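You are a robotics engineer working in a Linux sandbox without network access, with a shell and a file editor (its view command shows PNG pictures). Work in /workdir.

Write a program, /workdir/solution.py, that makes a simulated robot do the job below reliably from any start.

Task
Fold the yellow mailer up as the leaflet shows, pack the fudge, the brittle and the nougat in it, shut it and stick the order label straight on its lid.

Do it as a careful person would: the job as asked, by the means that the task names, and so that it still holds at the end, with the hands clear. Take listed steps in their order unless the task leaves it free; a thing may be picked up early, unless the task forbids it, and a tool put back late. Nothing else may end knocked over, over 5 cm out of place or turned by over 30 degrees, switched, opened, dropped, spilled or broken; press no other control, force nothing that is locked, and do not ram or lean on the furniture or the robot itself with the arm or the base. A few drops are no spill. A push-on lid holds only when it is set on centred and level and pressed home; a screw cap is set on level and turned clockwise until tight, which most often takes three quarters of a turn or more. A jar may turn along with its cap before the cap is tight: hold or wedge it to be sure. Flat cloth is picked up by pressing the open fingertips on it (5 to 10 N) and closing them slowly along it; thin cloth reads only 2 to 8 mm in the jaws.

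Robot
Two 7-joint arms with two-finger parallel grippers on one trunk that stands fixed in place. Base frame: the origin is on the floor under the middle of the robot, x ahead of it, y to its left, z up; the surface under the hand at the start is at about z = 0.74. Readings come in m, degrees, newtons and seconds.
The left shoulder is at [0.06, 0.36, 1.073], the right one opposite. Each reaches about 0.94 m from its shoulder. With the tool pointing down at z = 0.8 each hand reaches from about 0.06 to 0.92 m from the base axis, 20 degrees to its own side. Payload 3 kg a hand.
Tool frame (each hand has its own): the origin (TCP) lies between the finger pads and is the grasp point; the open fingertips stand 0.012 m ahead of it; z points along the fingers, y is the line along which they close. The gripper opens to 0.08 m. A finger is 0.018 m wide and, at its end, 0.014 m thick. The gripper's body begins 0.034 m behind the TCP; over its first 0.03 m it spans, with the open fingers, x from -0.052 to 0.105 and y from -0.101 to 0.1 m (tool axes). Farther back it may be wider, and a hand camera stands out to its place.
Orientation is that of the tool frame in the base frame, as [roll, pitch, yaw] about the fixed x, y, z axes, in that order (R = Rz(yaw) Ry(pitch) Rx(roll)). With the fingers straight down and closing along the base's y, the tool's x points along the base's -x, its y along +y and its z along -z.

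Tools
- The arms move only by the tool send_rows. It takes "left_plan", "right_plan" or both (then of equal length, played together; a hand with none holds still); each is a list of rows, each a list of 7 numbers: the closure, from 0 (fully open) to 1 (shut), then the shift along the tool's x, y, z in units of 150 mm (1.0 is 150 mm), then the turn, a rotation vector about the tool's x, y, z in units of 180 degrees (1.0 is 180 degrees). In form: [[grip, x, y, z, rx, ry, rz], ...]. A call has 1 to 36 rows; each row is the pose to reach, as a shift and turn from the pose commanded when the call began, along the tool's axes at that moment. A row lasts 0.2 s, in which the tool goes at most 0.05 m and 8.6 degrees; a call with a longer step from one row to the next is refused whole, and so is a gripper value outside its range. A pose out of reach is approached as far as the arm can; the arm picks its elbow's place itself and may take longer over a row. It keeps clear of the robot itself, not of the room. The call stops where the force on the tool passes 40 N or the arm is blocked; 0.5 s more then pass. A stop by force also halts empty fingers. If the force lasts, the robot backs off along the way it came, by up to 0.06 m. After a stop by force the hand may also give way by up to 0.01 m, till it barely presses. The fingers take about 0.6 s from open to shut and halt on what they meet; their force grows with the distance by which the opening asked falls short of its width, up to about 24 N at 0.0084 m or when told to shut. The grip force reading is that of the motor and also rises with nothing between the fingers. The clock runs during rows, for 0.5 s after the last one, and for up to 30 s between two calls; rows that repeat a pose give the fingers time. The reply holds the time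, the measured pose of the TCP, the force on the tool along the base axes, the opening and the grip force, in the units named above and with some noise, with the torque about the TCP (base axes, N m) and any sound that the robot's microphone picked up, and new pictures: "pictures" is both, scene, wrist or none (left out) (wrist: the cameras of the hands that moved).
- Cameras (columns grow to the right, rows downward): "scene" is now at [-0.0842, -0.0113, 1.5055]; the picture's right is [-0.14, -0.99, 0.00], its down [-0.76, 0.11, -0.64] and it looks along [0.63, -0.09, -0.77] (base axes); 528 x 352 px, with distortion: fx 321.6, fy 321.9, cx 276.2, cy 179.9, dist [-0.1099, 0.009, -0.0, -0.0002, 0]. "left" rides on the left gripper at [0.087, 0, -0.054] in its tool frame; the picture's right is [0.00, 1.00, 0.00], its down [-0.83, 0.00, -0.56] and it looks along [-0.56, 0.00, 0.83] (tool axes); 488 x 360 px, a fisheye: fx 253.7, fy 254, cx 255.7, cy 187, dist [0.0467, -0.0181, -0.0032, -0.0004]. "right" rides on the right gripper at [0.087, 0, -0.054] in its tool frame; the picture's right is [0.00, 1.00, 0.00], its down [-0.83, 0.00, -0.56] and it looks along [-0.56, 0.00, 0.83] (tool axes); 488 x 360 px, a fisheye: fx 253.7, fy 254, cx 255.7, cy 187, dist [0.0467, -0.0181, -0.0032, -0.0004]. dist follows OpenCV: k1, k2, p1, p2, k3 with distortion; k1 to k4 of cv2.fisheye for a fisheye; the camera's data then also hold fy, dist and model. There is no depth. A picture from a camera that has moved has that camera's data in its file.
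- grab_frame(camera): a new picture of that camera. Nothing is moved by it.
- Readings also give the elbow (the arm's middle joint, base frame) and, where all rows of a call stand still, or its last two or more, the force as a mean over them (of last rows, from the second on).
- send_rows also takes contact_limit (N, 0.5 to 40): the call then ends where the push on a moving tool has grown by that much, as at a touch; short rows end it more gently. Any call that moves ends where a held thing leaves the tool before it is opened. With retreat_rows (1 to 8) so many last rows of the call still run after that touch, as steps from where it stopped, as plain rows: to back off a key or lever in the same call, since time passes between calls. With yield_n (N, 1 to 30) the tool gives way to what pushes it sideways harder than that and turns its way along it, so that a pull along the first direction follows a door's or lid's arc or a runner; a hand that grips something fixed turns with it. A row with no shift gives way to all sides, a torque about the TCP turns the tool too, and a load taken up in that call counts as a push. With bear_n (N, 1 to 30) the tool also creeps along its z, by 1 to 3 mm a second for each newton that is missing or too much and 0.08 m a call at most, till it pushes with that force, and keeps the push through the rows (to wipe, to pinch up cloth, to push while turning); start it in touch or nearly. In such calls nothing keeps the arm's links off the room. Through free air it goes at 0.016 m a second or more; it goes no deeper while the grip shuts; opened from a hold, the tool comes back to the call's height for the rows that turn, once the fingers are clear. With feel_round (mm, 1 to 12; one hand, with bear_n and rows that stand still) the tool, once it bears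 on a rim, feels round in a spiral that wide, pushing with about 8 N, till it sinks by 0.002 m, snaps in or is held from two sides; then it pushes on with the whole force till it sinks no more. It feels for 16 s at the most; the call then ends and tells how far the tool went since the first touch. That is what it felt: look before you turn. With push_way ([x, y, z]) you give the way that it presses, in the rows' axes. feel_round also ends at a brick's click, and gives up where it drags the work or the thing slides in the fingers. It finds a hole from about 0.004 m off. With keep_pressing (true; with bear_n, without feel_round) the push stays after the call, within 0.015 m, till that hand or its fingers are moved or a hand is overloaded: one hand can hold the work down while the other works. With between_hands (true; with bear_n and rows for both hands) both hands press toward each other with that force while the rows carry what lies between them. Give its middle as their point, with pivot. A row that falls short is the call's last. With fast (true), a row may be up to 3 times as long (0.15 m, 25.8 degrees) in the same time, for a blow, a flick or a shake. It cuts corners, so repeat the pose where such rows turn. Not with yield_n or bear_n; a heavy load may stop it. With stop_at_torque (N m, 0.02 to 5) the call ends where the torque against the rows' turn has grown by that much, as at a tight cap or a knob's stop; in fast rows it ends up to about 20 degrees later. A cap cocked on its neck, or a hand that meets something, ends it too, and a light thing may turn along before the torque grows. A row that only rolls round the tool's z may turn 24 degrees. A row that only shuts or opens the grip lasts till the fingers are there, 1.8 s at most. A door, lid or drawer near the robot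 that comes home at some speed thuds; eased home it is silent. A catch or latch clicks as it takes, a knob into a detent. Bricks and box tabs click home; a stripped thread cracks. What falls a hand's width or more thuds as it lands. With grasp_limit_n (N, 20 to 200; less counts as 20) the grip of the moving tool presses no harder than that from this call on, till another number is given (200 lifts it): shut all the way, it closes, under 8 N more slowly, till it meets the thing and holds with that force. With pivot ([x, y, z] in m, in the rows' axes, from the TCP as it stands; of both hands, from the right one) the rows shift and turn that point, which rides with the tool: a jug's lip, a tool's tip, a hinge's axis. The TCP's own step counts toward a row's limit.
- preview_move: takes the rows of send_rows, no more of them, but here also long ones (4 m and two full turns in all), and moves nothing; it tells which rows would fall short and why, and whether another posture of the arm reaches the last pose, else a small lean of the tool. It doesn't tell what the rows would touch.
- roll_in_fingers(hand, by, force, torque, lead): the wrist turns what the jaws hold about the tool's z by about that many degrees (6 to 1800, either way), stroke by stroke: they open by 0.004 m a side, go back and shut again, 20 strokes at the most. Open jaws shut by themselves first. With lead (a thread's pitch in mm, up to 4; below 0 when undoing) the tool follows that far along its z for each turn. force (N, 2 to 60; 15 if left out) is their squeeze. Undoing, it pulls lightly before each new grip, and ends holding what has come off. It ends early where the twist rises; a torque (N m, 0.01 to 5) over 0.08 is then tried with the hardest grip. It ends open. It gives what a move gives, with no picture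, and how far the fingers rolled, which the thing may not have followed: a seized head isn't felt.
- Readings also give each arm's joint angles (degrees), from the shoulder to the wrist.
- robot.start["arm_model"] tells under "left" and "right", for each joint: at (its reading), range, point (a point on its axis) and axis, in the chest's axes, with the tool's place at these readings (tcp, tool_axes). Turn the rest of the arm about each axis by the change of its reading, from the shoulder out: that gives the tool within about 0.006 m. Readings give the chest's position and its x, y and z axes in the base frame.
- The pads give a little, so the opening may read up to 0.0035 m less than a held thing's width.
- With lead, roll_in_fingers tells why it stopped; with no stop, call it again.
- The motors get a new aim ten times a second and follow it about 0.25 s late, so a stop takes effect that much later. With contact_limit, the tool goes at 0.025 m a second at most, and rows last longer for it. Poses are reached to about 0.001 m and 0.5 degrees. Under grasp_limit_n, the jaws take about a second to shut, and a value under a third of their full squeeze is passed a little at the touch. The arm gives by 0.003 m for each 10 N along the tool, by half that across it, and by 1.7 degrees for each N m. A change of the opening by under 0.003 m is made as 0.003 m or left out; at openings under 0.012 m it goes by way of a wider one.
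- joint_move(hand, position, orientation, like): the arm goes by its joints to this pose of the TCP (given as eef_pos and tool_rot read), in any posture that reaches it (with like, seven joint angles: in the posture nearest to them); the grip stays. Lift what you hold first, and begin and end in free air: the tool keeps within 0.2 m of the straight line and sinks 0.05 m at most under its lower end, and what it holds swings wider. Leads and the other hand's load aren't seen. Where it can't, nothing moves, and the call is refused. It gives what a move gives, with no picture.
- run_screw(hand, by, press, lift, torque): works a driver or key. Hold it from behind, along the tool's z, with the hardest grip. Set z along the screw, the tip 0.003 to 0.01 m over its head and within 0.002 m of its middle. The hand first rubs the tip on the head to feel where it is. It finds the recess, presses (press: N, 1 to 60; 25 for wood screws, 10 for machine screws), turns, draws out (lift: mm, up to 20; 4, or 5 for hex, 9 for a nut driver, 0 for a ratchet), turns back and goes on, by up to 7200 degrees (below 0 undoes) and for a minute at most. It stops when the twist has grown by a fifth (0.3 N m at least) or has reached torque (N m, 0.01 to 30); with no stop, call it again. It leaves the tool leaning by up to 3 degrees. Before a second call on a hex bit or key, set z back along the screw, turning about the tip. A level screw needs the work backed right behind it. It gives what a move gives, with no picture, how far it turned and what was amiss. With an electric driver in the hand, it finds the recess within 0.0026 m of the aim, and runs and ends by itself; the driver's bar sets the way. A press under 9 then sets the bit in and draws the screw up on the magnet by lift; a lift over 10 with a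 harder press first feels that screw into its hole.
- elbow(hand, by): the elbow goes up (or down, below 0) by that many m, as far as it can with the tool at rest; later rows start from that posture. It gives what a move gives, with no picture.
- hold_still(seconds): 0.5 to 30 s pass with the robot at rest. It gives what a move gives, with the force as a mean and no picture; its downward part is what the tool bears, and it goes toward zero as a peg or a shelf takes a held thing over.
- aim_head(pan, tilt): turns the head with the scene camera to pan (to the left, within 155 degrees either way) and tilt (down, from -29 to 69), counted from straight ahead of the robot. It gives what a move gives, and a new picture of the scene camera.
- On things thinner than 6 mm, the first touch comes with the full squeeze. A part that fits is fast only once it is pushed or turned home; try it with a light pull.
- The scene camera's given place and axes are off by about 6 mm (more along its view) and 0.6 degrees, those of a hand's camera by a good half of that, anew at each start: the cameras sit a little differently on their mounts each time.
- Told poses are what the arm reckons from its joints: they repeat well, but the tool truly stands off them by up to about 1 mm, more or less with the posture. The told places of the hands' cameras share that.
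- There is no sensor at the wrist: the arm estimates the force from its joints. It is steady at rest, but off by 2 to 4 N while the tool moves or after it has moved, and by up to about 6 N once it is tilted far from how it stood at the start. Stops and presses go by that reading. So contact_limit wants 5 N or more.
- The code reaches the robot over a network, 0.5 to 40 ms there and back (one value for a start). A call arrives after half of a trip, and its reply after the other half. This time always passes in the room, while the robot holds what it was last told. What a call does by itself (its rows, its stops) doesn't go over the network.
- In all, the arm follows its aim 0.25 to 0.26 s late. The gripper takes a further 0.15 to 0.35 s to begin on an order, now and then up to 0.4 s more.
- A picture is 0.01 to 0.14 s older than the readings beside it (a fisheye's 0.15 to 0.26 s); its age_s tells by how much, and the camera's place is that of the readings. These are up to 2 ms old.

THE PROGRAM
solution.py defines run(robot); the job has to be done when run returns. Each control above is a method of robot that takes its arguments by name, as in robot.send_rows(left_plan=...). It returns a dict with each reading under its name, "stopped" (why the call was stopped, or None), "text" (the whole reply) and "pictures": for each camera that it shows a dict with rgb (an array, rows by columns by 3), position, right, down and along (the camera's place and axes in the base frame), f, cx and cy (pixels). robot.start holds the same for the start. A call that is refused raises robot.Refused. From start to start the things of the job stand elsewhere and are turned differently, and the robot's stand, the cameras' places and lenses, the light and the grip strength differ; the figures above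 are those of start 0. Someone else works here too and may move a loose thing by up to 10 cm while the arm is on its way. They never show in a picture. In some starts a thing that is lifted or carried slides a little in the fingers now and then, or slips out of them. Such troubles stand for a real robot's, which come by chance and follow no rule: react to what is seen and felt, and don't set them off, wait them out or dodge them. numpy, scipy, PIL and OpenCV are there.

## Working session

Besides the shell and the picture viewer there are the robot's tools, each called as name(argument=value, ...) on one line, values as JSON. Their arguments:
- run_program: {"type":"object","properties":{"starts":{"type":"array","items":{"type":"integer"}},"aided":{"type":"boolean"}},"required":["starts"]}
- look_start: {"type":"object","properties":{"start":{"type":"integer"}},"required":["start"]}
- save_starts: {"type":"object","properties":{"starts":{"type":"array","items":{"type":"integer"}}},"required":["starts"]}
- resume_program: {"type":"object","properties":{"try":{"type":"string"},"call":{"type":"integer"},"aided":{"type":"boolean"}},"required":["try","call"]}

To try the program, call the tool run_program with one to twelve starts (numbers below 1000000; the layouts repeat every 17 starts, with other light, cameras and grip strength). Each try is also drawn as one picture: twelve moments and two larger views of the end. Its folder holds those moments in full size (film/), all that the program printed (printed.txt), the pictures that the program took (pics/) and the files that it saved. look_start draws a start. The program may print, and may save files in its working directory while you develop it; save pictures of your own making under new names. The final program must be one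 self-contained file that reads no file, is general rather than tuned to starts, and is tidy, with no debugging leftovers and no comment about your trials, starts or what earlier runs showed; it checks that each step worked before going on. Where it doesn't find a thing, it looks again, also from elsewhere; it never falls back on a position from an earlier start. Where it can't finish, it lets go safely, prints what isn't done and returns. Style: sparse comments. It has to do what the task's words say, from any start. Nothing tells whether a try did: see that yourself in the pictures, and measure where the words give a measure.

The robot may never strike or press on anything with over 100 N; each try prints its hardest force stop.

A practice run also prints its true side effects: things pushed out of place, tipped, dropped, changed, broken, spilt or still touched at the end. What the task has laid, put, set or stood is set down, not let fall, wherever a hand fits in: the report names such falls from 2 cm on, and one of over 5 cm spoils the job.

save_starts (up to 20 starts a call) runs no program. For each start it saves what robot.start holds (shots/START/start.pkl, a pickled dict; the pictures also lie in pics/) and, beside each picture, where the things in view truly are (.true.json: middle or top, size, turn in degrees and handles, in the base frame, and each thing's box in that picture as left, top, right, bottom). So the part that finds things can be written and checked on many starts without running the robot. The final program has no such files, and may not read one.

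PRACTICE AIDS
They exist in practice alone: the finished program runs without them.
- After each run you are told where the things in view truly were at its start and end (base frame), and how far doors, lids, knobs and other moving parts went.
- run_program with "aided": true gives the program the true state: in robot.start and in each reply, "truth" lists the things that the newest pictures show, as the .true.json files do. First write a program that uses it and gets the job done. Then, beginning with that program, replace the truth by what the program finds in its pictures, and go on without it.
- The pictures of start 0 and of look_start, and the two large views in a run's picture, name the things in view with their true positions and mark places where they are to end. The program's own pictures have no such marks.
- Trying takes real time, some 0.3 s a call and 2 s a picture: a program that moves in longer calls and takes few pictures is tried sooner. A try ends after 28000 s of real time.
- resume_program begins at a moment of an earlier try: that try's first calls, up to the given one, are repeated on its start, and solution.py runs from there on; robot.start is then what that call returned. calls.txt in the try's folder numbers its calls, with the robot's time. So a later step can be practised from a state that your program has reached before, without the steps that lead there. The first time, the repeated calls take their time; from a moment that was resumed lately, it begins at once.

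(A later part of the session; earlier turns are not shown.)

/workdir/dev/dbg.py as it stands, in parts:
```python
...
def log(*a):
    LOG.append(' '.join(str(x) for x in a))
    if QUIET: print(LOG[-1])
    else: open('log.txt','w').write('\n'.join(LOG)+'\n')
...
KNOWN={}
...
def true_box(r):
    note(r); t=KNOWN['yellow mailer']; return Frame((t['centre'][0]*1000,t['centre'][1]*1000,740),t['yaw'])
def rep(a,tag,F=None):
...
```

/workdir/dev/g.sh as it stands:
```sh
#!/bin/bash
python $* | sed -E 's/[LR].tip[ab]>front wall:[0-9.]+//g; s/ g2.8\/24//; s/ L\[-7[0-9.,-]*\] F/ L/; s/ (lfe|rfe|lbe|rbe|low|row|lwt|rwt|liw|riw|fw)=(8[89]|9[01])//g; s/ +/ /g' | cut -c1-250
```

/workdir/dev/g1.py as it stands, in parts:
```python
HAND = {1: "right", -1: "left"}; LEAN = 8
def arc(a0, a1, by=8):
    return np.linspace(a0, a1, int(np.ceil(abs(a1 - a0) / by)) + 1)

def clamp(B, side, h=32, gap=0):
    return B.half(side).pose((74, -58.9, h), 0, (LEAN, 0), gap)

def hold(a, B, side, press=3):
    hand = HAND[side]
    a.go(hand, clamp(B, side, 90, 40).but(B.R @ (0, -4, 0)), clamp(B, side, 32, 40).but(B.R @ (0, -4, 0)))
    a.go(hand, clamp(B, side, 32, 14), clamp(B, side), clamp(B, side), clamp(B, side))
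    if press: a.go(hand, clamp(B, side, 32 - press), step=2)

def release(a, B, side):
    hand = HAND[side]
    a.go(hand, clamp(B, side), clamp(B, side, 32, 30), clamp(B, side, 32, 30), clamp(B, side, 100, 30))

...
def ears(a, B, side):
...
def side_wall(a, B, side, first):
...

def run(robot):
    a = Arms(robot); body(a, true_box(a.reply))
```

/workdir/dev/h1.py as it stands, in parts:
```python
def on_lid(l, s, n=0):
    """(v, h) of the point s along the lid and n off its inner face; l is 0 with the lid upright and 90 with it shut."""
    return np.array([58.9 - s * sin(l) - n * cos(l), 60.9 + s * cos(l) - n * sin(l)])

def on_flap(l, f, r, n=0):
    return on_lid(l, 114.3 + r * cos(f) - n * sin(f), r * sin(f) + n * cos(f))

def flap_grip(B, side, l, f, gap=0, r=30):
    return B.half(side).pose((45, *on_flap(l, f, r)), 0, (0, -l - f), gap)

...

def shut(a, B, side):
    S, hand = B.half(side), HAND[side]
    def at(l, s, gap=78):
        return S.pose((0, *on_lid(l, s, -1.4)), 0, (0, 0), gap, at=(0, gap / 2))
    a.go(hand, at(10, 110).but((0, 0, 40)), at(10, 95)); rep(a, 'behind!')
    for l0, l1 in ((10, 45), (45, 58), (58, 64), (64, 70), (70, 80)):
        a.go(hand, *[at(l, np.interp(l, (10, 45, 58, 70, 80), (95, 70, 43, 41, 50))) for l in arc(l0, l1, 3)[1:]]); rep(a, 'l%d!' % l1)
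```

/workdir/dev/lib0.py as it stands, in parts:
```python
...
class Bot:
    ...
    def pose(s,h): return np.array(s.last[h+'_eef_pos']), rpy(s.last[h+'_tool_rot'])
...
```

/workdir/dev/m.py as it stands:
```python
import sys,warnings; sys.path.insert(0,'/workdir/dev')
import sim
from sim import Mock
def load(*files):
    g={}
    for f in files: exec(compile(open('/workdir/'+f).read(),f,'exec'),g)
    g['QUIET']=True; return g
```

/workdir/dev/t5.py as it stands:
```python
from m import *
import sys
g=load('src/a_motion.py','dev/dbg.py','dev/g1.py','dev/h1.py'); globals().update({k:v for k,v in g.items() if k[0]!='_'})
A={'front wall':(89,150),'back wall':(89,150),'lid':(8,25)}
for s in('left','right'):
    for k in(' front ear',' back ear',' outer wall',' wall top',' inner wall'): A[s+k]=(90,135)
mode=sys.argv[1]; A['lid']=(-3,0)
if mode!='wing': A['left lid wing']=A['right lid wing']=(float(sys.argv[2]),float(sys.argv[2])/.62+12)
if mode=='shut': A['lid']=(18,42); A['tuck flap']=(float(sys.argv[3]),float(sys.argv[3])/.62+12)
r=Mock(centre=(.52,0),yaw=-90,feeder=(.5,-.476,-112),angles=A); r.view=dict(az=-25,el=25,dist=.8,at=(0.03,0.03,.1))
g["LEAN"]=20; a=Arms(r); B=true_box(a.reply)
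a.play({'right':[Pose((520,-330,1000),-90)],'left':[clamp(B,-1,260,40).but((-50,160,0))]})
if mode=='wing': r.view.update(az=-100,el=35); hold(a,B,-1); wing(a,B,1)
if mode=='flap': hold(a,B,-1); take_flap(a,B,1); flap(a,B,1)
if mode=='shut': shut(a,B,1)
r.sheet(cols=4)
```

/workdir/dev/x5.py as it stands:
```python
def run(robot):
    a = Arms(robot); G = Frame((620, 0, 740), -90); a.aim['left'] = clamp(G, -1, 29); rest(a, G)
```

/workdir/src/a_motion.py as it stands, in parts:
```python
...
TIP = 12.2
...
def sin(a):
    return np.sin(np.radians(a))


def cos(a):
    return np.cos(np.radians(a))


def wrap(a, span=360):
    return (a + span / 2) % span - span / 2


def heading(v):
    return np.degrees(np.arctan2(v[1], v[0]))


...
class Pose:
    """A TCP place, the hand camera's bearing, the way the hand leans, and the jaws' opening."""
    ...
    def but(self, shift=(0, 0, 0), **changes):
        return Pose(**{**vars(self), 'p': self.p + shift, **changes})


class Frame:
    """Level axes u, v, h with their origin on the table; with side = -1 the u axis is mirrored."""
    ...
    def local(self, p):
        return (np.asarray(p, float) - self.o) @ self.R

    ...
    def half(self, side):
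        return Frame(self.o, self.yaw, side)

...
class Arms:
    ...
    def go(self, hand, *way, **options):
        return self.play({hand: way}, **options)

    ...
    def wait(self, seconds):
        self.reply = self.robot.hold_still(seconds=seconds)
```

```bash
cd /workdir; python - <<'E'
s=open('dev/h1.py').read()
s=s[:s.index('def flap_grip')]+'''def side_grip(B, side, h=36, gap=0):
    return B.half(side).pose((95, -33, h), -90, (0, -14), gap)

def hold_side(a, B, side):
    hand = HAND[side]
    a.go(hand, side_grip(B, side, 100, 50).but(B.R @ (0, -20, 0)), side_grip(B, side, 36, 50))
    a.go(hand, side_grip(B, side, 36, 22), *[side_grip(B, side)] * 3)
    a.go(hand, side_grip(B, side, 33), step=2); rep(a, 'holding')

def drop_side(a, B, side):
    a.go(HAND[side], side_grip(B, side), *[side_grip(B, side, 36, 40)] * 3, side_grip(B, side, 100, 40).but(B.R @ (0, -20, 0)), side_grip(B, side, 150, 40).but(B.half(side).R @ (130, -40, 0)))

def flap_grip(B, side, l, f, gap=0, r=30):
    return B.half(side).pose((50, *on_flap(l, f, r)), 0, (0, -l - f), gap)

def take_flap(a, B, side):
    hand, at = HAND[side], lambda gap, r=30: flap_grip(B, side, 0, 0, gap, r)
    a.go(hand, at(76, 75).but(B.half(side).R @ (120, -30, 0)), at(76, 75), at(76)); rep(a, 'over flap')
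    a.go(hand, at(20), *[at(0)] * 3); rep(a, 'pinched!')

def wing(a, B, side):
    S, hand = B.half(side), HAND[side]
    def held(t, gap=0, out=0):
        r = 27 + out
        return S.pose((87 + r * cos(t), *on_lid(0, 78 + out, r * sin(t))), -t, (38 * cos(t), -38 * sin(t)), gap)
    a.go(hand, held(0, 70, 70).but(S.R @ (20, -60, 0)), held(0, 70, 50), held(0, 70)); rep(a, 'astride!')
    a.go(hand, held(0, 20), *[held(0)] * 3); rep(a, 'pinched!')
    a.go(hand, *map(held, arc(0, 100, 6))); rep(a, 'turned!')
    a.wait(3)
    a.go(hand, *map(held, arc(92, 58, 9)), *[held(58, 40)] * 3, held(58, 40, 45)); rep(a, 'off!')
    def push(u, n, gap):
        return S.pose((u, *on_lid(0, 58, n)), 0, (64, 0), gap, at=(0, -gap / 2))
    a.go(hand, push(170, 15, 56).but((0, 0, 50)), push(125, 15, 56)); rep(a, 'beside!')
    a.go(hand, push(78, 17, 56), step=8); rep(a, 'w90!')
    a.go(hand, *[push(78, np.interp(g, (25, 56), (22, 17)), g) for g in (45, 35, 25, 25, 25)], push(59, 22, 25), step=8); rep(a, 'w130!')
    a.go(hand, *[push(59, 15.6, 17)] * 4); rep(a, 'squeezed!')
    a.wait(3)
    a.go(hand, *[push(59, 20, 44)] * 3, push(125, 20, 44), push(190, 20, 44).but((0, 0, 60))); rep(a, 'out!')

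def flap(a, B, side):
    S, hand = B.half(side), HAND[side]
    at = lambda l, f, gap=0, r=30: flap_grip(B, side, l, f, gap, r)
    a.go(hand, *[at(-35 * t, 112 * t) for t in np.linspace(0, 1, 14)]); rep(a, 'bent!')
    a.wait(3)
    a.go(hand, at(-28, 90), at(-18, 66), *[at(-18, 66, 44)] * 3, at(-18, 66, 44, 85)); rep(a, 'off!')
    def tent(l, s, front, back):
        return S.pose((30, *on_lid(l, s, (front - back) / 2)), 0, (0, -l), front + back)
    a.go(hand, tent(-18, 175, 22, 40), tent(-18, 145, 22, 40)); rep(a, 'on!')
    a.go(hand, tent(-18, 103, 22, 40), step=6); rep(a, 'p115!')
    a.go(hand, tent(-14, 103, 24, 25), tent(-10, 103, 25, 12), *[tent(-8, 103, 25, 3)] * 3, tent(-8, 78, 25, 3), step=6); rep(a, 'p145!')
    a.go(hand, *[tent(-8, 78, 9, 2)] * 4); rep(a, 'squeezed!')
    a.wait(3)
    drop_side(a, B, -side)
    a.go(hand, *[tent(l, 78, 9, 2) for l in arc(-8, 42, 4)]); rep(a, 'tipped!')
    a.go(hand, tent(28, 78, 9, 2), *[tent(28, 78, 60, 16)] * 4, tent(28, 135, 60, 16)); rep(a, 'let go!')

'''+s[s.index('def shut'):]
open('dev/h1.py','w').write(s)
s=open('dev/t5.py').read()
s=s.replace("hold(a,B,-1)","hold_side(a,B,-1)").replace("if mode!='wing': A['left lid wing']=A","A['left lid wing']=(85,150)\nif mode!='wing': A['left lid wing']=A")
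open('dev/t5.py','w').write(s)
E
cd dev; sed -i 's/s\/ L\\\[-7/s\/ L\\\[-9/' g.sh; ./g.sh t5.py wing; ./g.sh t5.py flap 85; ./g.sh t5.py shut 85 98 >/dev/null
```

```text
holding 9.5 bw=88 l=-3.1 llw=85 [520,-0,741 y-90.0 t0] L[0.0,-0.0,7.4] g9.4/24 L.tipa>left outer wall:12.0 L.tipb>left inner wall:12.1
astride! 11.8 bw=88 l=-3.1 llw=85 [520,-0,741 y-90.0 t0] L[0.0,0.0,7.4] g9.4/24 R[121.3,58.9,148.5] F[0.0,0.0,0.0] g70.0/0 L.tipa>left outer wall:12.0 L.tipb>left inner wall:12.0
pinched! 13.1 bw=90 llw=85 [520,-0,741 y-90.0 t0] L[-0.1,-0.1,7.3] g9.4/24 R[121.3,58.8,148.5] F[0.2,0.1,0.0] L.tipa>left outer wall:12.2 L.tipb>left inner wall:12.8 R.tipb>right lid wing:9.8 R.tipa>right lid wing:9.5
turned! 20.6 bw=91 l=-2.2 llw=86 rlw=100 [521,-0,742 y-90.0 t0] L[0.1,1.2,4.1] g9.4/24 R[81.1,24.3,148.6] F[1.4,0.6,0.4] R.tipa>right lid wing:25.0 R.tipb>right lid wing:23.8 L.tipa>left outer wall:26.7 L.tipb>left inner wall:30.8 GAP -8 arm5/arm4
off! 27.1 bw=91 l=-3.0 llw=86 rlw=57 [521,-0,741 y-90.0 t0] L[0.4,1.9,4.1] g9.4/24 R[128.8,-9.6,193.5] F[0.0,0.0,0.0] g40.0/0 R.tipa>right lid wing:20.7 R.tipb>right lid wing:21.4 L.tipa>left outer wall:23.2 L.tipb>left inner wall:23.4 GAP 1 arm5/arm
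beside! 30.8 bw=91 l=-3.0 llw=86 rlw=57 [521,-0,741 y-90.0 t0] L[0.4,1.9,4.2] g9.4/24 R[135.7,70.8,124.2] F[0.0,0.0,0.0] g56.0/0 L.tipa>left outer wall:11.9 L.tipb>left inner wall:12.1
w90! 32.5 bw=90 l=-1.5 llw=86 rlw=117 [522,1,743 y-89.5 t1] L[-1.2,1.6,4.1] g9.4/24 R[91.6,67.2,124.8] F[3.2,-0.2,1.3] g56.0/0 L.tipa>left outer wall:24.6 L.tipb>left inner wall:12.8
w130! 34.6 bw=91 l=-1.2 llw=86 rlw=140 [522,1,744 y-89.6 t1] L[-2.7,1.3,4.3] g9.4/24 R[72.3,47.5,124.3] F[2.7,0.2,0.4] g25.4/1 L.tipa>left outer wall:26.1 L.tipb>left inner wall:12.5
squeezed! 35.9 bw=91 l=-1.1 llw=86 rlw=152 [521,0,743 y-89.8 t1] L[-1.6,1.2,4.2] g9.4/24 R[71.5,50.5,124.3] F[1.9,0.0,0.2] g17.9/3 L.tipa>left outer wall:25.5 L.tipb>left inner wall:11.7
out! 40.8 bw=84 l=-3.2 llw=86 rlw=90 [521,0,741 y-89.9 t0] L[-0.4,1.0,4.0] g9.4/24 R[201.3,59.7,184.2] F[0.0,0.0,0.0] g44.0/0 L.tipa>left outer wall:24.6 L.tipb>left inner wall:13.1
holding 9.5 bw=88 l=-3.0 llw=85 rlw=85 [520,-0,741 y-90.0 t0] L[0.0,-0.0,7.4] g9.4/24 L.tipa>left outer wall:12.1 L.tipb>left inner wall:12.1
over flap 11.6 bw=88 l=-3.0 llw=85 rlw=85 [520,-0,741 y-90.0 t0] L[0.0,0.0,7.4] g9.4/24 L.tipa>left outer wall:12.0 L.tipb>left inner wall:12.0
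pinched! 12.9 bw=91 l=-1.1 llw=85 rlw=85 [520,-0,741 y-90.0 t0] L[0.3,0.1,7.4] g9.4/24 L.tipa>left outer wall:12.0 L.tipb>left inner wall:12.1
bent! 16.2 bw=84 l=-26 tf=109 llw=85 rlw=85 [521,-0,741 y-89.9 t0] L[0.2,0.9,6.5] g9.4/24 R[49.7,83.4,167.2] F[0.1,1.0,6.4] R.tipa>tuck flap:13.0 R.tipb>tuck flap:16.1 L.tipa>left outer wall:23.3 L.tipb>left inner wall:27.2 GAP 14 body/body
off! 21.5 bw=84 l=-3.0 tf=61 llw=85 rlw=85 [521,-1,741 y-89.9 t0] L[0.6,0.9,6.4] g9.4/24 R.tipa>tuck flap:9.2 R.tipb>tuck flap:15.1 L.tipa>left outer wall:23.1 L.tipb>left inner wall:12.6 GAP 14 body/body
on! 23.8 bw=84 l=-3.0 tf=61 llw=85 rlw=85 [521,-1,741 y-90.0 t0] L[0.8,0.8,6.5] g9.4/24 L.tipa>left outer wall:22.8 L.tipb>left inner wall:12.6
p115! 25.7 bw=84 l=-1.3 tf=124 llw=85 rlw=85 [521,-1,741 y-90.0 t0] L[0.8,0.8,6.5] g9.4/24 R[29.4,102.7,172.3] F[0.0,0.6,11.4] g62.5/2 L.tipa>left outer wall:22.7 L.tipb>left inner wall:12.6
p145! 29.2 bw=85 tf=143 llw=85 rlw=85 [521,-1,741 y-90.0 t0] L[0.9,0.8,6.4] g9.4/24 R[29.4,59.9,153.0] F[0.0,-0.1,3.0] g28.6/2 L.tipa>left outer wall:22.9 L.tipb>left inner wall:12.5
squeezed! 30.5 bw=87 l=-3.0 tf=165 llw=85 rlw=85 [521,-1,741 y-90.0 t0] L[1.0,0.8,6.4] g9.4/24 R[29.4,67.6,151.5] F[0.0,0.4,1.9] g12.4/4 L.tipa>left outer wall:11.8 L.tipb>left inner wall:12.3
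tipped! 39.3 bw=91 l=39 tf=166 llw=87 rlw=87 [520,-0,741 y-90.0 t0] L[-225.5,-76.4,161.8] F[0.0,0.0,0.0] g40.0/0 R[29.4,-4.9,126.7] F[-0.2,-1.1,2.7] g12.2/3 L.tipa>left outer wall:11.9 L.tipb>left inner wall:12.3 GAP 24 body/body
let go! 41.4 bw=91 l=16 tf=101 llw=86 rlw=86 [520,-0,741 y-90.0 t0] L[-225.4,-75.9,161.8] F[0.0,0.0,0.0] g40.0/0 R[29.6,-29.5,180.5] F[0.0,0.0,0.0] g76.0/0 
```

View /workdir/v/a.png

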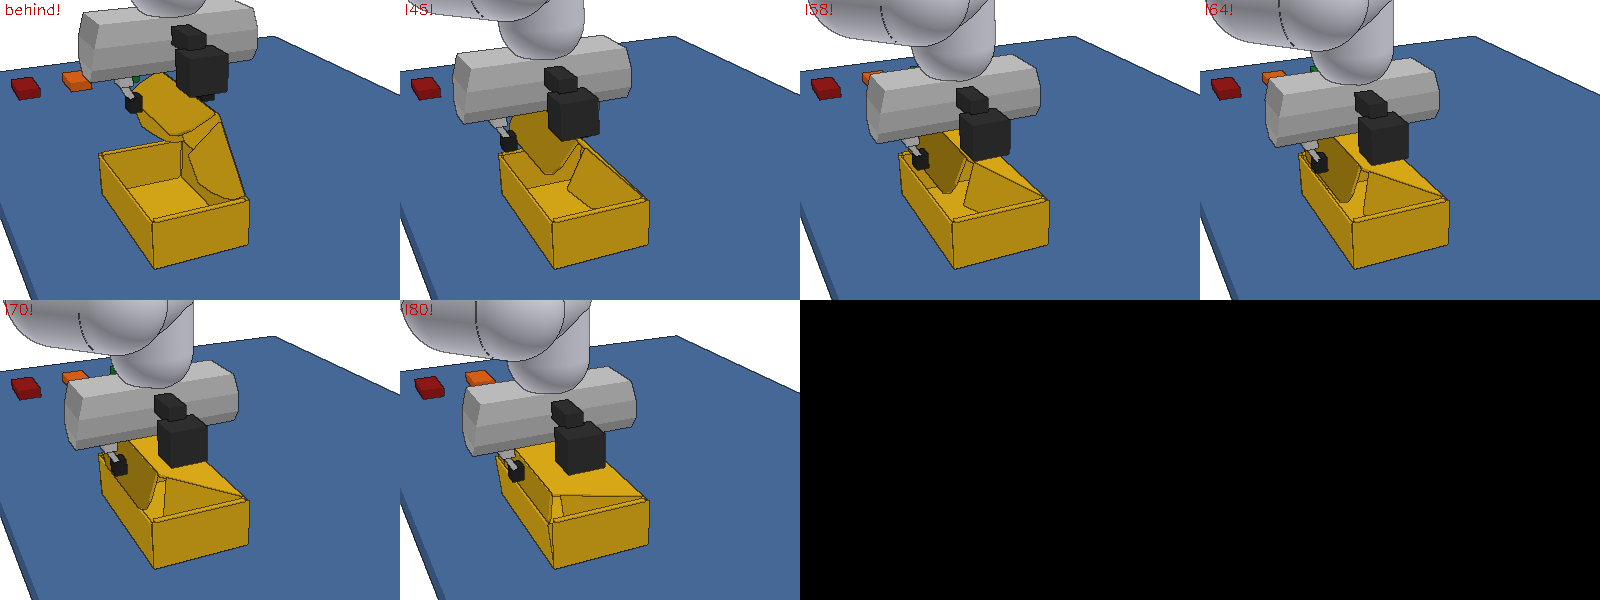

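```bash
cd /workdir; python - <<'E'
s=open('dev/h1.py').read()
s=s[:s.index('def shut')]+'''def shut(a, B, side):
    S, hand = B.half(side), HAND[side]
    def at(l):
        s = np.interp(l, (10, 45, 58, 66, 74, 90), (95, 68, 45, 42, 52, 66))
        return S.pose((0, *on_lid(l, s, -1.4)), 0, (0, 0), (gap := np.interp(l, (45, 56, 68, 76), (78, 70, 70, 78))), at=(0, gap / 2))
    a.go(hand, at(10).but(S.R @ (0, 15, 45)), at(10).but(S.R @ (0, 15, 0)), at(10)); rep(a, 'behind!')
    for l0, l1 in ((10, 45), (45, 58), (58, 64), (64, 70), (70, 80), (80, 88)):
        a.go(hand, *map(at, arc(l0, l1, 3)[1:])); rep(a, 'l%d!' % l1)
    press = lambda v, h, gap: S.pose((0, v, h), 0, (0, 0), gap, at=(0, gap / 2))
    a.go(hand, press(-50, 65, 78), step=10); rep(a, 'front!')
    a.go(hand, press(-50, 56, 78), step=2); rep(a, 'home!')
    a.go(hand, press(-50, 120, 78)); a.wait(2); rep(a, 'shut!')

def lean_lid(a, B, side):
    hand, at = HAND[side], lambda l, f, gap=0, r=30: flap_grip(B, side, l, f, gap, r)
    take_flap(a, B, side)
    a.go(hand, *[at(-34 * t, 8 * t) for t in np.linspace(0, 1, 8)]); rep(a, 'leaned!')
    a.wait(2)
    a.go(hand, at(-12, 0), *[at(-12, 0, 50)] * 3, at(-12, 0, 50, 75), at(-12, 0, 50, 75).but(B.half(side).R @ (160, -60, 0))); rep(a, 'lid back')

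def pack(a, B):
    hand = 'left'
    for name, u in (('fudge', 46), ('brittle', 0), ('nougat', -46)):
        t = KNOWN[name]; p = np.array(t['centre'][:2]) * 1000; az = 150 + wrap(t['yaw'] - 150, 180)
        at = lambda h, gap: Pose((*p, 740 + TIP + h), az, gap=gap)
        a.go(hand, a.aim[hand].but(p=(*a.aim[hand].p[:2], 900)), at(140, 62), at(30, 62)); a.go(hand, at(7, 62), step=8)
        a.go(hand, *[at(7, 30)] * 4); rep(a, name)
        put = lambda h, gap=30: B.pose((u, 0, h), -90, (0, 0), gap)
        a.go(hand, at(100, 30), put(100), put(40)); a.go(hand, put(19), step=6); rep(a, 'in')
        a.go(hand, *[put(19, 47)] * 3, put(100, 47)); rep(a, 'packed')
        log(name, np.round(B.local(np.array(KNOWN[name]['centre']) * 1000), 1), KNOWN[name]['yaw'])
    a.go(hand, B.pose((-200, -40, 150), -90))
'''
open('dev/h1.py','w').write(s)
open('dev/x5.py','w').write('''def run(robot):
    a = Arms(robot); G = true_box(a.reply); a.aim['left'].gap = 0
    hold(a, G, 1); rep(a, 'held!')
    a.go('left', a.aim['left'].but((0, 0, 130)))
    lean_lid(a, G, -1)
    ears(a, G, -1); side_wall(a, G, -1, False)
    release(a, G, 1)
    a.go('right', clamp(G, 1, 160, 40).but(G.R @ (190, 0, 0))); a.go('left', G.pose((-200, -40, 150), -90)); rep(a, 'box!')
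    robot.grab_frame(camera='scene')
    pack(a, true_box(a.reply))
    for side in (-1, 1):
        B = true_box(a.reply); hold_side(a, B, -side); wing(a, B, side)
        if side < 0: drop_side(a, B, 1)
    take_flap(a, B, 1); flap(a, B, 1)
    shut(a, true_box(a.reply), 1)
''')
E
cat src/a_motion.py dev/dbg.py dev/g1.py dev/h1.py dev/x5.py > solution.py; grep " 219.5 " runs/047_start9/calls.txt; cd dev; ./g.sh t5.py shut 85 98
```

```text
88 219.5 s send_rows
behind! 6.1 bw=89 l=20 tf=98 llw=85 rlw=85 [520,-0,741 y-90.0 t0] R[-0.0,4.8,166.9] F[0.0,0.0,0.0] g78.0/0 
l45! 9.0 bw=91 l=41 tf=98 llw=87 rlw=87 [520,-0,741 y-90.0 t0] R[0.0,-26.4,123.0] F[0.0,0.7,2.2] g78.1/0 
l58! 10.5 bw=91 l=52 tf=111 llw=88 rlw=88 [519,-0,741 y-90.0 t0] R[0.0,-12.4,99.8] F[0.0,-0.2,4.3] g70.2/0 
l64! 11.4 bw=91 l=58 tf=112 llw=88 rlw=88 [519,-0,741 y-90.0 t0] R[0.0,-13.0,95.0] F[0.0,-1.0,5.0] g70.1/0 
l70! 12.3 bw=91 l=64 tf=105 llw=88 rlw=88 [517,-0,741 y-90.0 t0] R[-0.0,-16.7,91.5] F[-0.0,1.4,2.5] g72.4/1 
l80! 13.6 fw=87 bw=91 l=74 tf=99 llw=88 rlw=88 [507,0,741 y-90.0 t0] R[0.0,-22.8,85.2] F[0.0,1.5,2.0] g78.3/1 
l88! 14.7 fw=87 bw=91 l=84 tf=98 llw=88 rlw=88 [503,0,741 y-90.0 t0] R[0.0,-26.4,77.4] F[0.0,1.2,1.7] g78.2/1 
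front! 16.2 fw=87 bw=91 l=86 tf=98 llw=88 rlw=88 [499,0,741 y-90.0 t0] R[0.0,-68.1,77.5] F[0.0,0.5,0.8] g78.1/0 
home! 17.7 fw=87 bw=91 l=92 tf=98 llw=88 rlw=88 [499,0,741 y-90.0 t0] R[0.0,-68.2,70.1] F[0.0,0.2,4.8] g78.0/0 
shut! 20.6 fw=86 bw=91 l=57 tf=99 llw=88 rlw=88 [499,0,741 y-90.0 t0] R[-0.0,-68.3,132.2] F[0.0,0.0,0.0] g78.0/0 
```

resume_program(try="047_start9", call=88, aided=true)

```text
start 9: the program ran to its end; ended at 501 s after 114 calls; force stops 3, the hardest at 40 N; side effects: none; picture: runs/048_start9/film.png
truly, at the start (base frame, m): yellow mailer middle [0.629, -0.001, 0.741], turned -172.0 degrees; fudge middle [0.499, 0.239, 0.748], turned 129.0 degrees; yellow mailer inside top [0.629, -0.005, 0.743], turned -172.0 degrees; brittle middle [0.656, 0.316, 0.748], turned -70.0 degrees; nougat middle [0.496, 0.387, 0.748], turned 102.0 degrees; order label middle [0.46, -0.359, 0.815], turned -112.0 degrees; yellow mailer right back ear middle [0.522, -0.105, 0.741], turned to 0.0 degrees (shut 90.0, open 0.0); yellow mailer right lid wing middle [0.547, -0.192, 0.741], turned to 0.0 degrees (shut 90.0, open 0.0); yellow mailer right outer wall middle [0.502, -0.02, 0.741], turned to -0.0 degrees (shut 90.0, open 0.0); yellow mailer back wall middle [0.642, -0.089, 0.741], turned to -0.0 degrees (shut 90.0, open 0.0); yellow mailer right wall top middle [0.469, -0.025, 0.741], turned to 0.0 degrees (shut 90.0, open 0.0); yellow mailer right inner wall middle [0.437, -0.029, 0.741], turned to 0.0 degrees (shut 90.0, open 0.0); yellow mailer lid middle [0.654, -0.175, 0.741], turned to -0.0 degrees (shut 90.0, open 0.0); yellow mailer right front ear middle [0.496, 0.068, 0.741], turned to -0.0 degrees (shut 90.0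, open 0.0); yellow mailer tuck flap middle [0.666, -0.257, 0.741], turned to -0.0 degrees (shut 90.0, open 0.0); yellow mailer front wall middle [0.616, 0.086, 0.741], turned to 0.0 degrees (shut 90.0, open 0.0)
truly, at the end (base frame, m): yellow mailer middle [0.552, -0.001, 0.741], turned -90.0 degrees; fudge middle [0.555, -0.046, 0.751], turned 179.0 degrees; yellow mailer inside top [0.556, -0.001, 0.743], turned -90.0 degrees; brittle middle [0.551, 0.006, 0.751], turned 3.0 degrees; nougat middle [0.55, 0.047, 0.751], turned -177.0 degrees; order label middle [0.46, -0.36, 0.815], turned -112.0 degrees; yellow mailer tuck flap middle [0.508, -0.001, 0.85], turned to 100.6 degrees (shut 90.0, open 0.0); yellow mailer lid middle [0.565, -0.001, 0.837], turned to 49.9 degrees (shut 90.0, open 0.0); yellow mailer right lid wing middle [0.551, -0.088, 0.82], turned to 91.0 degrees (shut 90.0, open 0.0); yellow mailer left lid wing middle [0.55, 0.085, 0.82], turned to 91.3 degrees (shut 90.0, open 0.0); yellow mailer front wall middle [0.493, -0.001, 0.771], turned to 89.4 degrees (shut 90.0, open 0.0); yellow mailer right wall top middle [0.552, -0.096, 0.801], turned to 87.5 degrees (shut 90.0, open 0.0); yellow mailer left wall top middle [0.552, 0.094, 0.8], turned to 92.0 degrees (shut 90.0, open 0.0); yellow mailer back wall middle [0.611, -0.001, 0.771], turned to 91.2 degrees (shut 90.0, open 0.0); yellow mailer right inner wall middle [0.552, -0.092, 0.772], turned to 91.8 degrees (shut 90.0, open 0.0); yellow mailer left inner wall middle [0.552, 0.09, 0.771], turned to 87.3 degrees (shut 90.0, open 0.0)
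truly, parts that move: yellow mailer right back ear turns from 90 (shut) to 0 (open) degrees: 0 at the start, -40.4 to 128 on the way, 89.5 at the end; yellow mailer right lid wing turns from 90 (shut) to 0 (open) degrees: 0 at the start, -1.3 to 158.1 on the way, 91 at the end; yellow mailer right outer wall turns from 90 (shut) to 0 (open) degrees: -0 at the start, -0 to 90.5 on the way, 89.5 at the end; yellow mailer back wall turns from 90 (shut) to 0 (open) degrees: -0 at the start, -0 to 151.1 on the way, 91.2 at the end; yellow mailer right wall top turns from 90 (shut) to 0 (open) degrees: 0 at the start, -0.1 to 88.9 on the way, 87.5 at the end; yellow mailer right inner wall turns from 90 (shut) to 0 (open) degrees: 0 at the start, 0 to 109.9 on the way, 91.8 at the end; yellow mailer lid turns from 90 (shut) to 0 (open) degrees: -0 at the start, -26.9 to 91.5 on the way, 49.9 at the end; yellow mailer right front ear turns from 90 (shut) to 0 (open) degrees: -0 at the start, -51.3 to 146.8 on the way, 89.5 at the end
```

```bash
cd /workdir; sed -i 's/s\/ +\/ \/g/s\/ (lfe|rfe|lbe|rbe|low|row|lwt|rwt|liw|riw|fw)=(8[89]|9[01])\/\/g; s\/ +\/ \/g/' lf; W=170 ./lf 9
```

```text
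/workdir/runs/048_start9
held! 225.5 bw=91 L[-0.5,3.2,0.1] R[1.0,-2.9,6.8] 
over flap 228.8 l=8 bw~91 R[1.9,0.0,6.0] 
pinched! 231.1 l=1.9 bw=89 R[2.3,0.6,6.3] 
leaned! 233.1 l=-13 bw=84 R[-0.6,1.7,7.5] left hand out of reach, approached as far as the arm can: row 7 (row 7: the ar
lid back 239.9 bw=88 l=-1.6 R[1.0,1.3,7.6] 
be! 243.2 lbe=-18 bw~87 L[-1.0,2.6,0.5] R[-0.2,2.1,7.0] 
be0! 245.9 lbe=1.4 L[-0.6,4.8,0.1] R[0.7,1.6,6.5] 
be45! 248.5 lbe=49 lfe=-26 L[-2.2,3.7,-0.6] R[0.4,1.0,6.9] 
be90! 250.6 lbe=92 lfe=-26 bw~89 L[-2.4,2.3,-1.5] R[-0.7,2.3,6.3] 
be135! 252.3 lbe=132 bw=89 L[-2.8,-0.7,1.0] R[0.1,1.6,7.0] 
be off! 258.6 lbe=75 lfe=-26 bw~88 L[-0.3,0.4,-1.0] R[-0.0,1.9,5.9] 
fe! 261.5 lfe=-26 bw=89 L[-0.1,2.6,0.4] R[-0.6,1.3,7.8] 
fe90! 264.8 lbe=75 L[-2.2,1.9,1.2] R[-0.4,1.8,6.2] 
fe145! 266.5 lfe=147 lbe=75 L[-0.8,2.7,1.5] R[0.0,1.1,6.9] 
fe off! 272.3 lfe=82 bw=89 L[-0.6,0.1,-0.1] R[1.4,0.6,6.7] 
rolled! 273.6 lfe=82 [619,-1,759 y-88.0 t9] L[-1.0,0.6,-0.6] R[-1.0,0.0,-1.7] 
under! 276.0 bw=89 [619,-1,758 y-88.0 t9] L[-0.6,3.1,0.2] R[-0.3,1.4,-2.2] stopped in row 8 (left hand): the force on the tool passed i 
lowered! 278.6 liw=3.4 lwt=3.9 low=7 lfe=82 L[-1.5,3.3,0.0] R[2.9,0.1,7.5] 
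s92! 284.7 liw=6 lwt=10 low=85 bw~87 L[-1.3,2.6,1.6] R[1.3,0.5,5.5] 
open! 287.6 liw=13 lwt=20 bw~87 L[-3.1,2.8,0.6] R[1.8,-1.3,6.4] 
flat! 290.4 lwt=94 liw=10 L[-0.7,1.5,3.5] R[1.4,-0.3,6.3] 
astride! 291.4 lwt=97 liw=9 L[0.1,2.0,2.2] R[0.9,0.5,4.7] 
down! 293.2 liw=48 lwt=99 L[1.8,0.7,2.8] R[0.3,0.3,5.2] 
near! 296.1 liw=108 lwt=70 L[-0.4,0.5,0.7] R[0.8,0.4,-0.4] stopped in row 7 (left hand): the held thing left the tool; 
palm 298.5 liw=107 lwt=70 L[-3.7,-3.7,17.2] R[2.2,0.5,-0.8] 
shut! 300.0 liw=108 lwt=72 L[-4.9,-3.6,19.9] R[1.8,-0.1,0.0] 
pressed 300.9 liw=108 lwt=73 L[-7.6,-4.2,24.5] R[2.5,0.3,-0.6] 
opened 302.4 L[0.4,0.5,12.8] R[1.4,0.7,-0.6] heard: click, click 
home! 303.3 L[-0.3,-1.0,19.1] R[0.8,1.3,-0.9] 
done! 304.4 bw~89 L[-0.4,1.5,0.7] R[0.6,-0.5,1.0] 
box! 309.1 bw~89 L[0.0,1.3,-1.0] R[-0.5,1.0,0.1] 
fudge 315.5 bw~89 L[-0.7,1.5,-0.3] R[0.9,-0.2,0.5] 
in 319.7 bw=89 l=-1.5 L[-0.7,1.2,0.0] R[-0.3,1.4,-0.3] 
packed 321.6 l=-1.4 bw=89 L[0.3,1.4,-0.3] R[-0.0,1.8,0.1] 
fudge [49.1 1.3 11. ] -178.0
brittle 327.8 bw~90 L[-1.2,2.2,-0.1] R[1.2,0.1,-0.2] 
in 332.4 bw=89 L[-1.2,1.1,2.0] R[0.0,0.1,0.9] 
packed 334.3 l=-1.7 bw=89 L[-1.3,2.1,0.3] R[0.7,-0.0,0.2] 
brittle [ 1. -0. 11.] 2.0
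nougat 341.3 l=-1.7 bw~89 L[-0.6,1.7,0.9] R[1.0,0.8,-1.2] 
in 346.1 liw=86 lwt=94 bw=89 l=-1.5 L[-0.4,-2.5,19.4] R[0.5,0.2,0.3] 
packed 348.6 lwt=93 l=-1.2 liw=86 bw=89 L[0.7,2.1,-0.1] R[0.7,1.9,-0.1] 
nougat [-46. 1.6 11. ] -177.0
holding 356.2 riw=92 bw=89 l=-1.2 L[-0.8,1.0,2.0] R[-0.2,-1.4,6.2] 
astride! 360.7 riw=92 lwt=93 l=-1.2 bw~89 L[-1.8,3.7,0.3] R[-1.2,-0.6,6.7] 
pinched! 362.8 riw=92 lwt=93 l=0.5 bw~90 L[-1.6,3.9,2.7] R[-0.3,-1.0,6.2] 
turned! 372.2 llw=100 riw=92 l=1.3 lwt=93 L[-1.2,0.8,4.2] R[-0.9,1.2,5.6] 
off! 379.6 riw=92 llw=56 bw=90 lwt=93 L[0.0,2.9,-0.1] R[0.8,-0.0,5.2] 
beside! 383.3 riw=92 llw=56 lwt=93 bw~90 L[-1.1,4.7,-1.6] R[0.4,-1.0,4.9] 
w90! 385.0 llw=116 riw=92 lwt=93 l=-3.3 [626,-1,743 y-91.0 t1] L[-3.5,3.7,-0.7] R[1.6,0.2,5.9] 
w130! 387.1 llw=144 riw=92 l=0.8 lwt=93 L[-4.2,5.4,-0.5] R[2.6,-0.7,6.2] 
squeezed! 389.1 llw=158 riw=92 l=0.6 lwt=93 L[-2.5,4.6,-0.7] R[1.1,-1.3,5.4] 
out! 394.5 riw=92 llw=92 bw=90 l=-1.6 L[-0.8,5.0,-0.6] R[1.0,-0.8,4.9] 
holding 404.9 lwt=93 liw=87 llw=91 bw=90 l=-1.5 L[-1.7,-0.1,7.4] R[0.5,1.6,1.3] 
astride! 409.4 lwt=93 liw=87 llw=91 bw~90 L[0.6,1.1,6.2] R[0.3,-0.4,0.6] 
pinched! 411.5 lwt=93 liw=87 llw=91 bw~91 L[-1.8,-1.5,6.9] R[0.7,1.0,0.7] 
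turned! 420.3 rlw=100 lwt=93 liw=87 L[-0.6,1.5,5.1] R[2.7,1.1,4.2] 
off! 427.9 lwt=93 liw=87 rlw=56 llw=91 bw=90 L[-2.0,0.4,5.5] R[0.0,2.3,0.7] 
beside! 431.7 lwt=93 liw=87 rlw=56 llw=91 L[-0.5,-0.2,5.7] R[-0.6,-0.2,0.1] 
w90! 433.4 rlw=114 lwt=93 liw=87 l=-3.1 [627,0,743 y-89.0 t1] L[-1.3,0.5,5.6] R[2.0,-0.7,0.9] 
w130! 435.5 rlw=143 lwt=93 liw=87 l=1.6 L[-1.9,-0.2,6.0] R[2.9,1.7,-1.0] 
squeezed! 436.8 rlw=158 lwt=93 liw=87 l=2.1 L[-2.0,3.1,4.4] R[1.0,0.9,-1.0] 
out! 442.2 lwt=93 liw=87 llw=91 rlw=91 bw=90 l=-1.6 L[-2.7,0.7,6.7] R[-0.8,1.1,-1.4] 
over flap 445.9 lwt=93 liw=87 llw=91 rlw=91 l=-1.6 L[-1.4,0.2,4.4] 
pinched! 448.7 lwt=93 liw=87 llw=91 rlw=91 l=0.9 L[-1.5,0.7,3.9] 
bent! 452.0 lwt=93 liw=87 tf=109 rlw=91 l=-26 llw=91 L[-0.4,2.8,4.2] R[-0.3,3.3,8.3] 
off! 458.2 lwt=93 liw=87 tf=61 llw=91 rlw=91 bw=89 L[-1.0,3.6,4.0] 
on! 460.8 lwt=93 liw=87 tf=61 llw=91 l=-12 bw=89 L[-1.4,-0.3,6.9] right hand out of reach, approached as far as the arm can: row 8 (row 8: the arm i
p115! 464.0 lwt=93 liw=87 tf=116 l=-11 rlw=91 llw=91 L[-0.7,1.6,5.5] R[-1.4,1.3,9.1] 
p145! 468.1 tf=147 lwt=93 liw=87 l=-9 rlw=91 llw=91 L[-0.9,0.8,4.5] R[0.8,-0.8,2.4] 
squeezed! 469.6 tf=166 lwt=93 liw=87 l=-8 rlw=91 llw=91 L[0.0,1.8,0.7] R[-0.7,-0.7,1.3] stopped in row 4 (right hand): the held thing left the tool; 
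tipped! 480.8 tf=163 l=38 rlw=91 riw=92 bw=91 llw=91 L[-0.9,1.1,0.7] R[0.5,1.7,5.3] 
let go! 482.9 tf=101 l=17 rlw=91 llw=91 riw=92 bw=91 L[-0.9,1.1,1.4] R[-0.6,1.1,-0.4] 
behind! 484.7 tf=101 l=17 llw=91 rlw=91 lwt=92 bw=91 riw=92 liw=87 L[0.5,1.1,1.3] R[-0.2,1.0,0.3] 
l45! 487.6 tf=100 l=41 llw=91 rlw=91 lwt=92 bw=91 riw=92 liw=87 L[0.2,1.0,1.1] R[1.0,1.5,4.4] 
l58! 489.1 l=49 tf=118 llw=91 rlw=91 bw=91 lwt=92 riw=92 liw=87 L[0.2,1.0,1.1] R[1.6,-3.2,6.5] 
l64! 490.6 l=52 tf=119 llw=91 rlw=91 bw=91 lwt=92 riw=92 liw=87 L[0.2,1.0,1.1] R[1.5,0.8,7.3] 
l70! 492.0 l=58 tf=113 llw=91 rlw=91 bw=91 lwt=92 riw=92 liw=87 L[0.1,1.1,1.0] R[1.6,1.2,5.4] 
l80! 493.3 l=68 tf=104 rlw=91 llw=91 bw=91 lwt=92 riw=92 liw=87 L[0.2,1.2,1.5] R[3.0,2.5,4.8] 
l88! 494.4 l=81 tf=100 bw=91 rlw=91 llw=91 lwt=92 riw=92 liw=87 L[0.2,1.2,1.5] R[0.8,2.7,5.9] 
front! 495.9 l=82 tf=100 bw=91 llw=91 rlw=91 lwt=92 liw=87 riw=92 L[0.2,1.2,1.4] R[0.8,3.3,3.1] 
home! 497.4 l=92 tf=100 bw=91 llw=91 rlw=91 lwt=92 liw=87 riw=92 L[0.2,1.2,1.5] R[2.8,-1.0,10.7] 
shut! 500.9 tf=101 l=50 rlw=91 llw=91 lwt=92 bw=91 riw=92 liw=87 L[0.2,1.6,1.5] R[0.3,1.0,1.4] 
```

```bash
cd /workdir; python - <<'E'
s=open('dev/h1.py').read()
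i=s.index("    def tent(l, s, front, back)"); j=s.index('def lean_lid')
s=s[:i]+'''
def shut(a, B, side):
    S, hand = B.half(side), HAND[side]
    def tent(l, s, front, back):
        return S.pose((20, *on_lid(l, s, (front - back) / 2)), 0, (0, -l), front + back)
    def span(l, f, s):
        back, front = on_lid(l, s, -1.4), on_flap(l, f, 30, -1.4)
        return S.pose((20, *(back + front) / 2), 0, (0, -heading(back - front)), np.linalg.norm(back - front))
    a.go(hand, tent(-14, 175, 24, 40), tent(-14, 145, 24, 40)); rep(a, 'on!')
    a.go(hand, tent(-14, 108, 24, 40), step=6); rep(a, 'p110!')
    a.go(hand, tent(-8, 106, 26, 25), tent(-2, 105, 27, 12), *[span(4, 110, 104)] * 3, step=6); rep(a, 'tent!')
    a.go(hand, span(8, 111, 96), span(14, 112, 86), step=6); rep(a, 'span!')
    drop_side(a, B, -side); rep(a, 'free')
    for l0, l1 in ((14, 40), (40, 58), (58, 64), (64, 70)):
        a.go(hand, *[span(l, 112, 86) for l in arc(l0, l1, 3)[1:]]); rep(a, 'l%d!' % l1)
    def at(l, lean, gap):
        return S.pose((20, *on_lid(l, 86, -1.4)), 0, (0, -lean), gap, at=(0, gap / 2))
    a.go(hand, at(70, 20, 46), at(71, 10, 56), at(72, 5, 70), at(72, 5, 70)); rep(a, 'open!')
    a.go(hand, *[at(l, 5, 70) for l in arc(72, 88, 3)]); rep(a, 'l88!')
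    a.go(hand, at(90, 5, 70).but((0, 0, -6)), step=1.5); rep(a, 'home!')
    a.wait(3)
    a.go(hand, at(90, 5, 70).but((0, 0, 8)), step=3); a.go(hand, at(90, 5, 70).but((0, 0, 80))); rep(a, 'up')
    a.wait(20); rep(a, 'shut!')

'''+s[j:]
open('dev/h1.py','w').write(s)
open('dev/x5.py','w').write('''def run(robot):
    a = Arms(robot); B = true_box(a.reply); a.aim['left'] = side_grip(B, -1, 33); a.aim['right'].gap = 44
    shut(a, B, 1)
    F = Frame((460, -359, 740), -112)
    a.go('right', B.pose((100, -50, 250), 0), F.pose((0, -30, 230), -90, gap=80)); robot.grab_frame(camera='right')
    a.go('right', F.pose((0, -20, 120), -90, gap=80)); robot.grab_frame(camera='right')
    a.go('right', F.pose((0, -20, 200), -90), F.pose((120, -20, 200), 0), F.pose((110, -20, 90), 0, (20, 0))); robot.grab_frame(camera='right')
    a.go('right', F.pose((90, -20, 70), 0, (0, 0))); robot.grab_frame(camera='right'); robot.grab_frame(camera='scene')
''')
s=open('dev/t5.py').read()
s=s.replace("A['lid']=(18,42); A['tuck flap']=(float(sys.argv[3]),float(sys.argv[3])/.62+12)","A['lid']=(-11,0); A['tuck flap']=(61,110)").replace("if mode=='shut': shut","if mode=='shut': hold_side(a,B,-1); a.go('right',B.pose((100,0,300),0)); shut")
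open('dev/t5.py','w').write(s)
E
cat src/a_motion.py dev/dbg.py dev/g1.py dev/h1.py dev/x5.py > solution.py; grep " 458.2 " runs/048_start9/calls.txt; cd dev; ./g.sh t5.py shut 87 | sed -E 's/L.tip[ab]>left [a-z]+ wall:[0-9.]+//g'
```

```text
183 458.2 s send_rows
holding 9.5 bw=89 l=-11 tf=61 llw=87 rlw=87 [520,-0,741 y-90.0 t0] L[0.0,-0.0,7.4] g9.4/24  
on! 12.7 bw=89 l=-11 tf=61 llw=87 rlw=87 [520,-0,741 y-90.0 t0] L[0.1,0.0,7.4] g9.4/24  
p110! 14.6 bw=88 l=-11 tf=104 llw=87 rlw=87 [520,-0,741 y-90.0 t0] L[0.1,0.0,7.4] g9.4/24 R[19.8,95.8,176.9] F[0.0,0.1,3.3] g64.1/0  
tent! 17.7 bw=91 l=4.8 tf=109 llw=87 rlw=87 [520,-0,741 y-90.0 t0] L[0.3,0.1,7.4] g9.4/24 R[19.8,37.7,178.0] F[0.1,0.1,3.6] g30.1/0  
span! 19.0 bw=91 l=6 tf=111 llw=87 rlw=87 [518,-1,741 y-90.8 t0] L[-0.3,-1.1,7.1] g9.4/24 R[19.0,33.2,165.8] F[0.7,9.9,10.4] g36.4/4   R.tipb>lid:14.1 L.box>left lid wing:14.4
free 21.5 bw=91 l=9 tf=112 llw=87 rlw=87 [518,0,741 y-92.1 t0] L[-221.8,-82.4,161.8] F[0.0,0.0,0.0] g40.0/0 R[19.2,29.4,163.5] F[-0.2,1.0,4.7] g35.9/3 R.tipb>lid:11.2 L.box>left lid wing:12.9   GA
l40! 23.8 bw=91 l=36 tf=115 llw=87 rlw=87 [518,0,741 y-92.1 t0] L[-221.9,-82.4,161.8] F[0.0,0.0,0.0] g40.0/0 R[19.7,-12.4,138.8] F[-2.0,-1.1,3.9] g35.9/3 
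l58! 25.5 bw=91 l=55 tf=113 llw=88 rlw=88 [520,-1,741 y-91.2 t0] L[-224.0,-80.5,161.8] F[0.0,0.0,0.0] g40.0/0 R[19.8,-34.3,111.9] F[-0.8,-1.2,2.5] g36.0/3 
l64! 26.4 bw=91 l=61 tf=113 llw=88 rlw=88 [520,-1,741 y-91.0 t0] L[-224.3,-80.2,161.8] F[0.0,0.0,0.0] g40.0/0 R[19.7,-39.6,101.7] F[-0.5,-1.3,2.1] g36.0/3 
l70! 27.3 bw=91 l=68 tf=112 llw=88 rlw=88 [521,-1,741 y-90.8 t0] L[-224.6,-80.0,161.8] F[0.0,0.0,0.0] g40.0/0 R[19.8,-43.8,91.0] F[-0.3,-1.0,1.5] g36.0/3 
open! 29.2 fw=84 bw=91 l=70 tf=98 llw=88 rlw=88 [523,-0,741 y-90.1 t0] L[-225.4,-79.7,161.8] F[0.0,0.0,0.0] g40.0/0 R[19.6,-61.3,98.6] F[-0.0,1.0,1.7] g70.2/1 
l88! 31.1 fw=84 bw=91 l=86 tf=92 llw=88 rlw=88 [524,-0,741 y-90.1 t0] L[-225.4,-79.8,161.8] F[0.0,0.0,0.0] g40.0/0 R[19.6,-66.2,74.9] F[-0.0,0.4,1.2] g70.1/0 
home! 33.0 fw=84 bw=91 l=91 tf=88 llw=88 rlw=88 [524,-0,741 y-90.1 t0] L[-225.4,-79.8,161.8] F[0.0,0.0,0.0] g40.0/0 R[19.6,-66.3,67.0] F[-0.0,0.3,3.9] g70.1/0 
up 38.4 fw=84 bw=91 l=87 tf=91 llw=88 rlw=88 [523,-0,741 y-90.1 t0] L[-225.4,-79.7,161.8] F[0.0,0.0,0.0] g40.0/0 R[19.6,-66.4,151.4] F[0.0,0.0,0.0] g70.0/0 
shut! 58.4 fw=84 bw=88 l=56 tf=68 llw=88 rlw=88 [520,-0,741 y-90.1 t0] L[-225.3,-76.7,161.8] F[0.0,0.0,0.0] g40.0/0 R[19.7,-63.4,151.4] F[0.0,0.0,0.0] g70.0/0 
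```

```bash
cd /workdir; python - <<'E'
s=open('dev/h1.py').read()
s=s.replace("""tent(-2, 105, 27, 12), *[span(4, 110, 104)] * 3, step=6); rep(a, 'tent!')
    a.go(hand, span(8, 111, 96), span(14, 112, 86), step=6); rep(a, 'span!')
    drop_side(a, B, -side); rep(a, 'free')""","""tent(-5, 105, 27, 12), *[span(-2, 110, 104)] * 3, step=6); rep(a, 'tent!')
    a.go(hand, span(-1, 111, 96), span(0, 112, 88), step=6); rep(a, 'span!')
    drop_side(a, B, -side); rep(a, 'free')""").replace("((14, 40), (40, 58)","((0, 40), (40, 58)").replace("span(l, 112, 86)","span(l, 112, 88)").replace("on_lid(l, 86, -1.4)","on_lid(l, 88, -1.4)")
open('dev/h1.py','w').write(s)
E
cat src/a_motion.py dev/dbg.py dev/g1.py dev/h1.py dev/x5.py > solution.py
```

```text
(no output)
```

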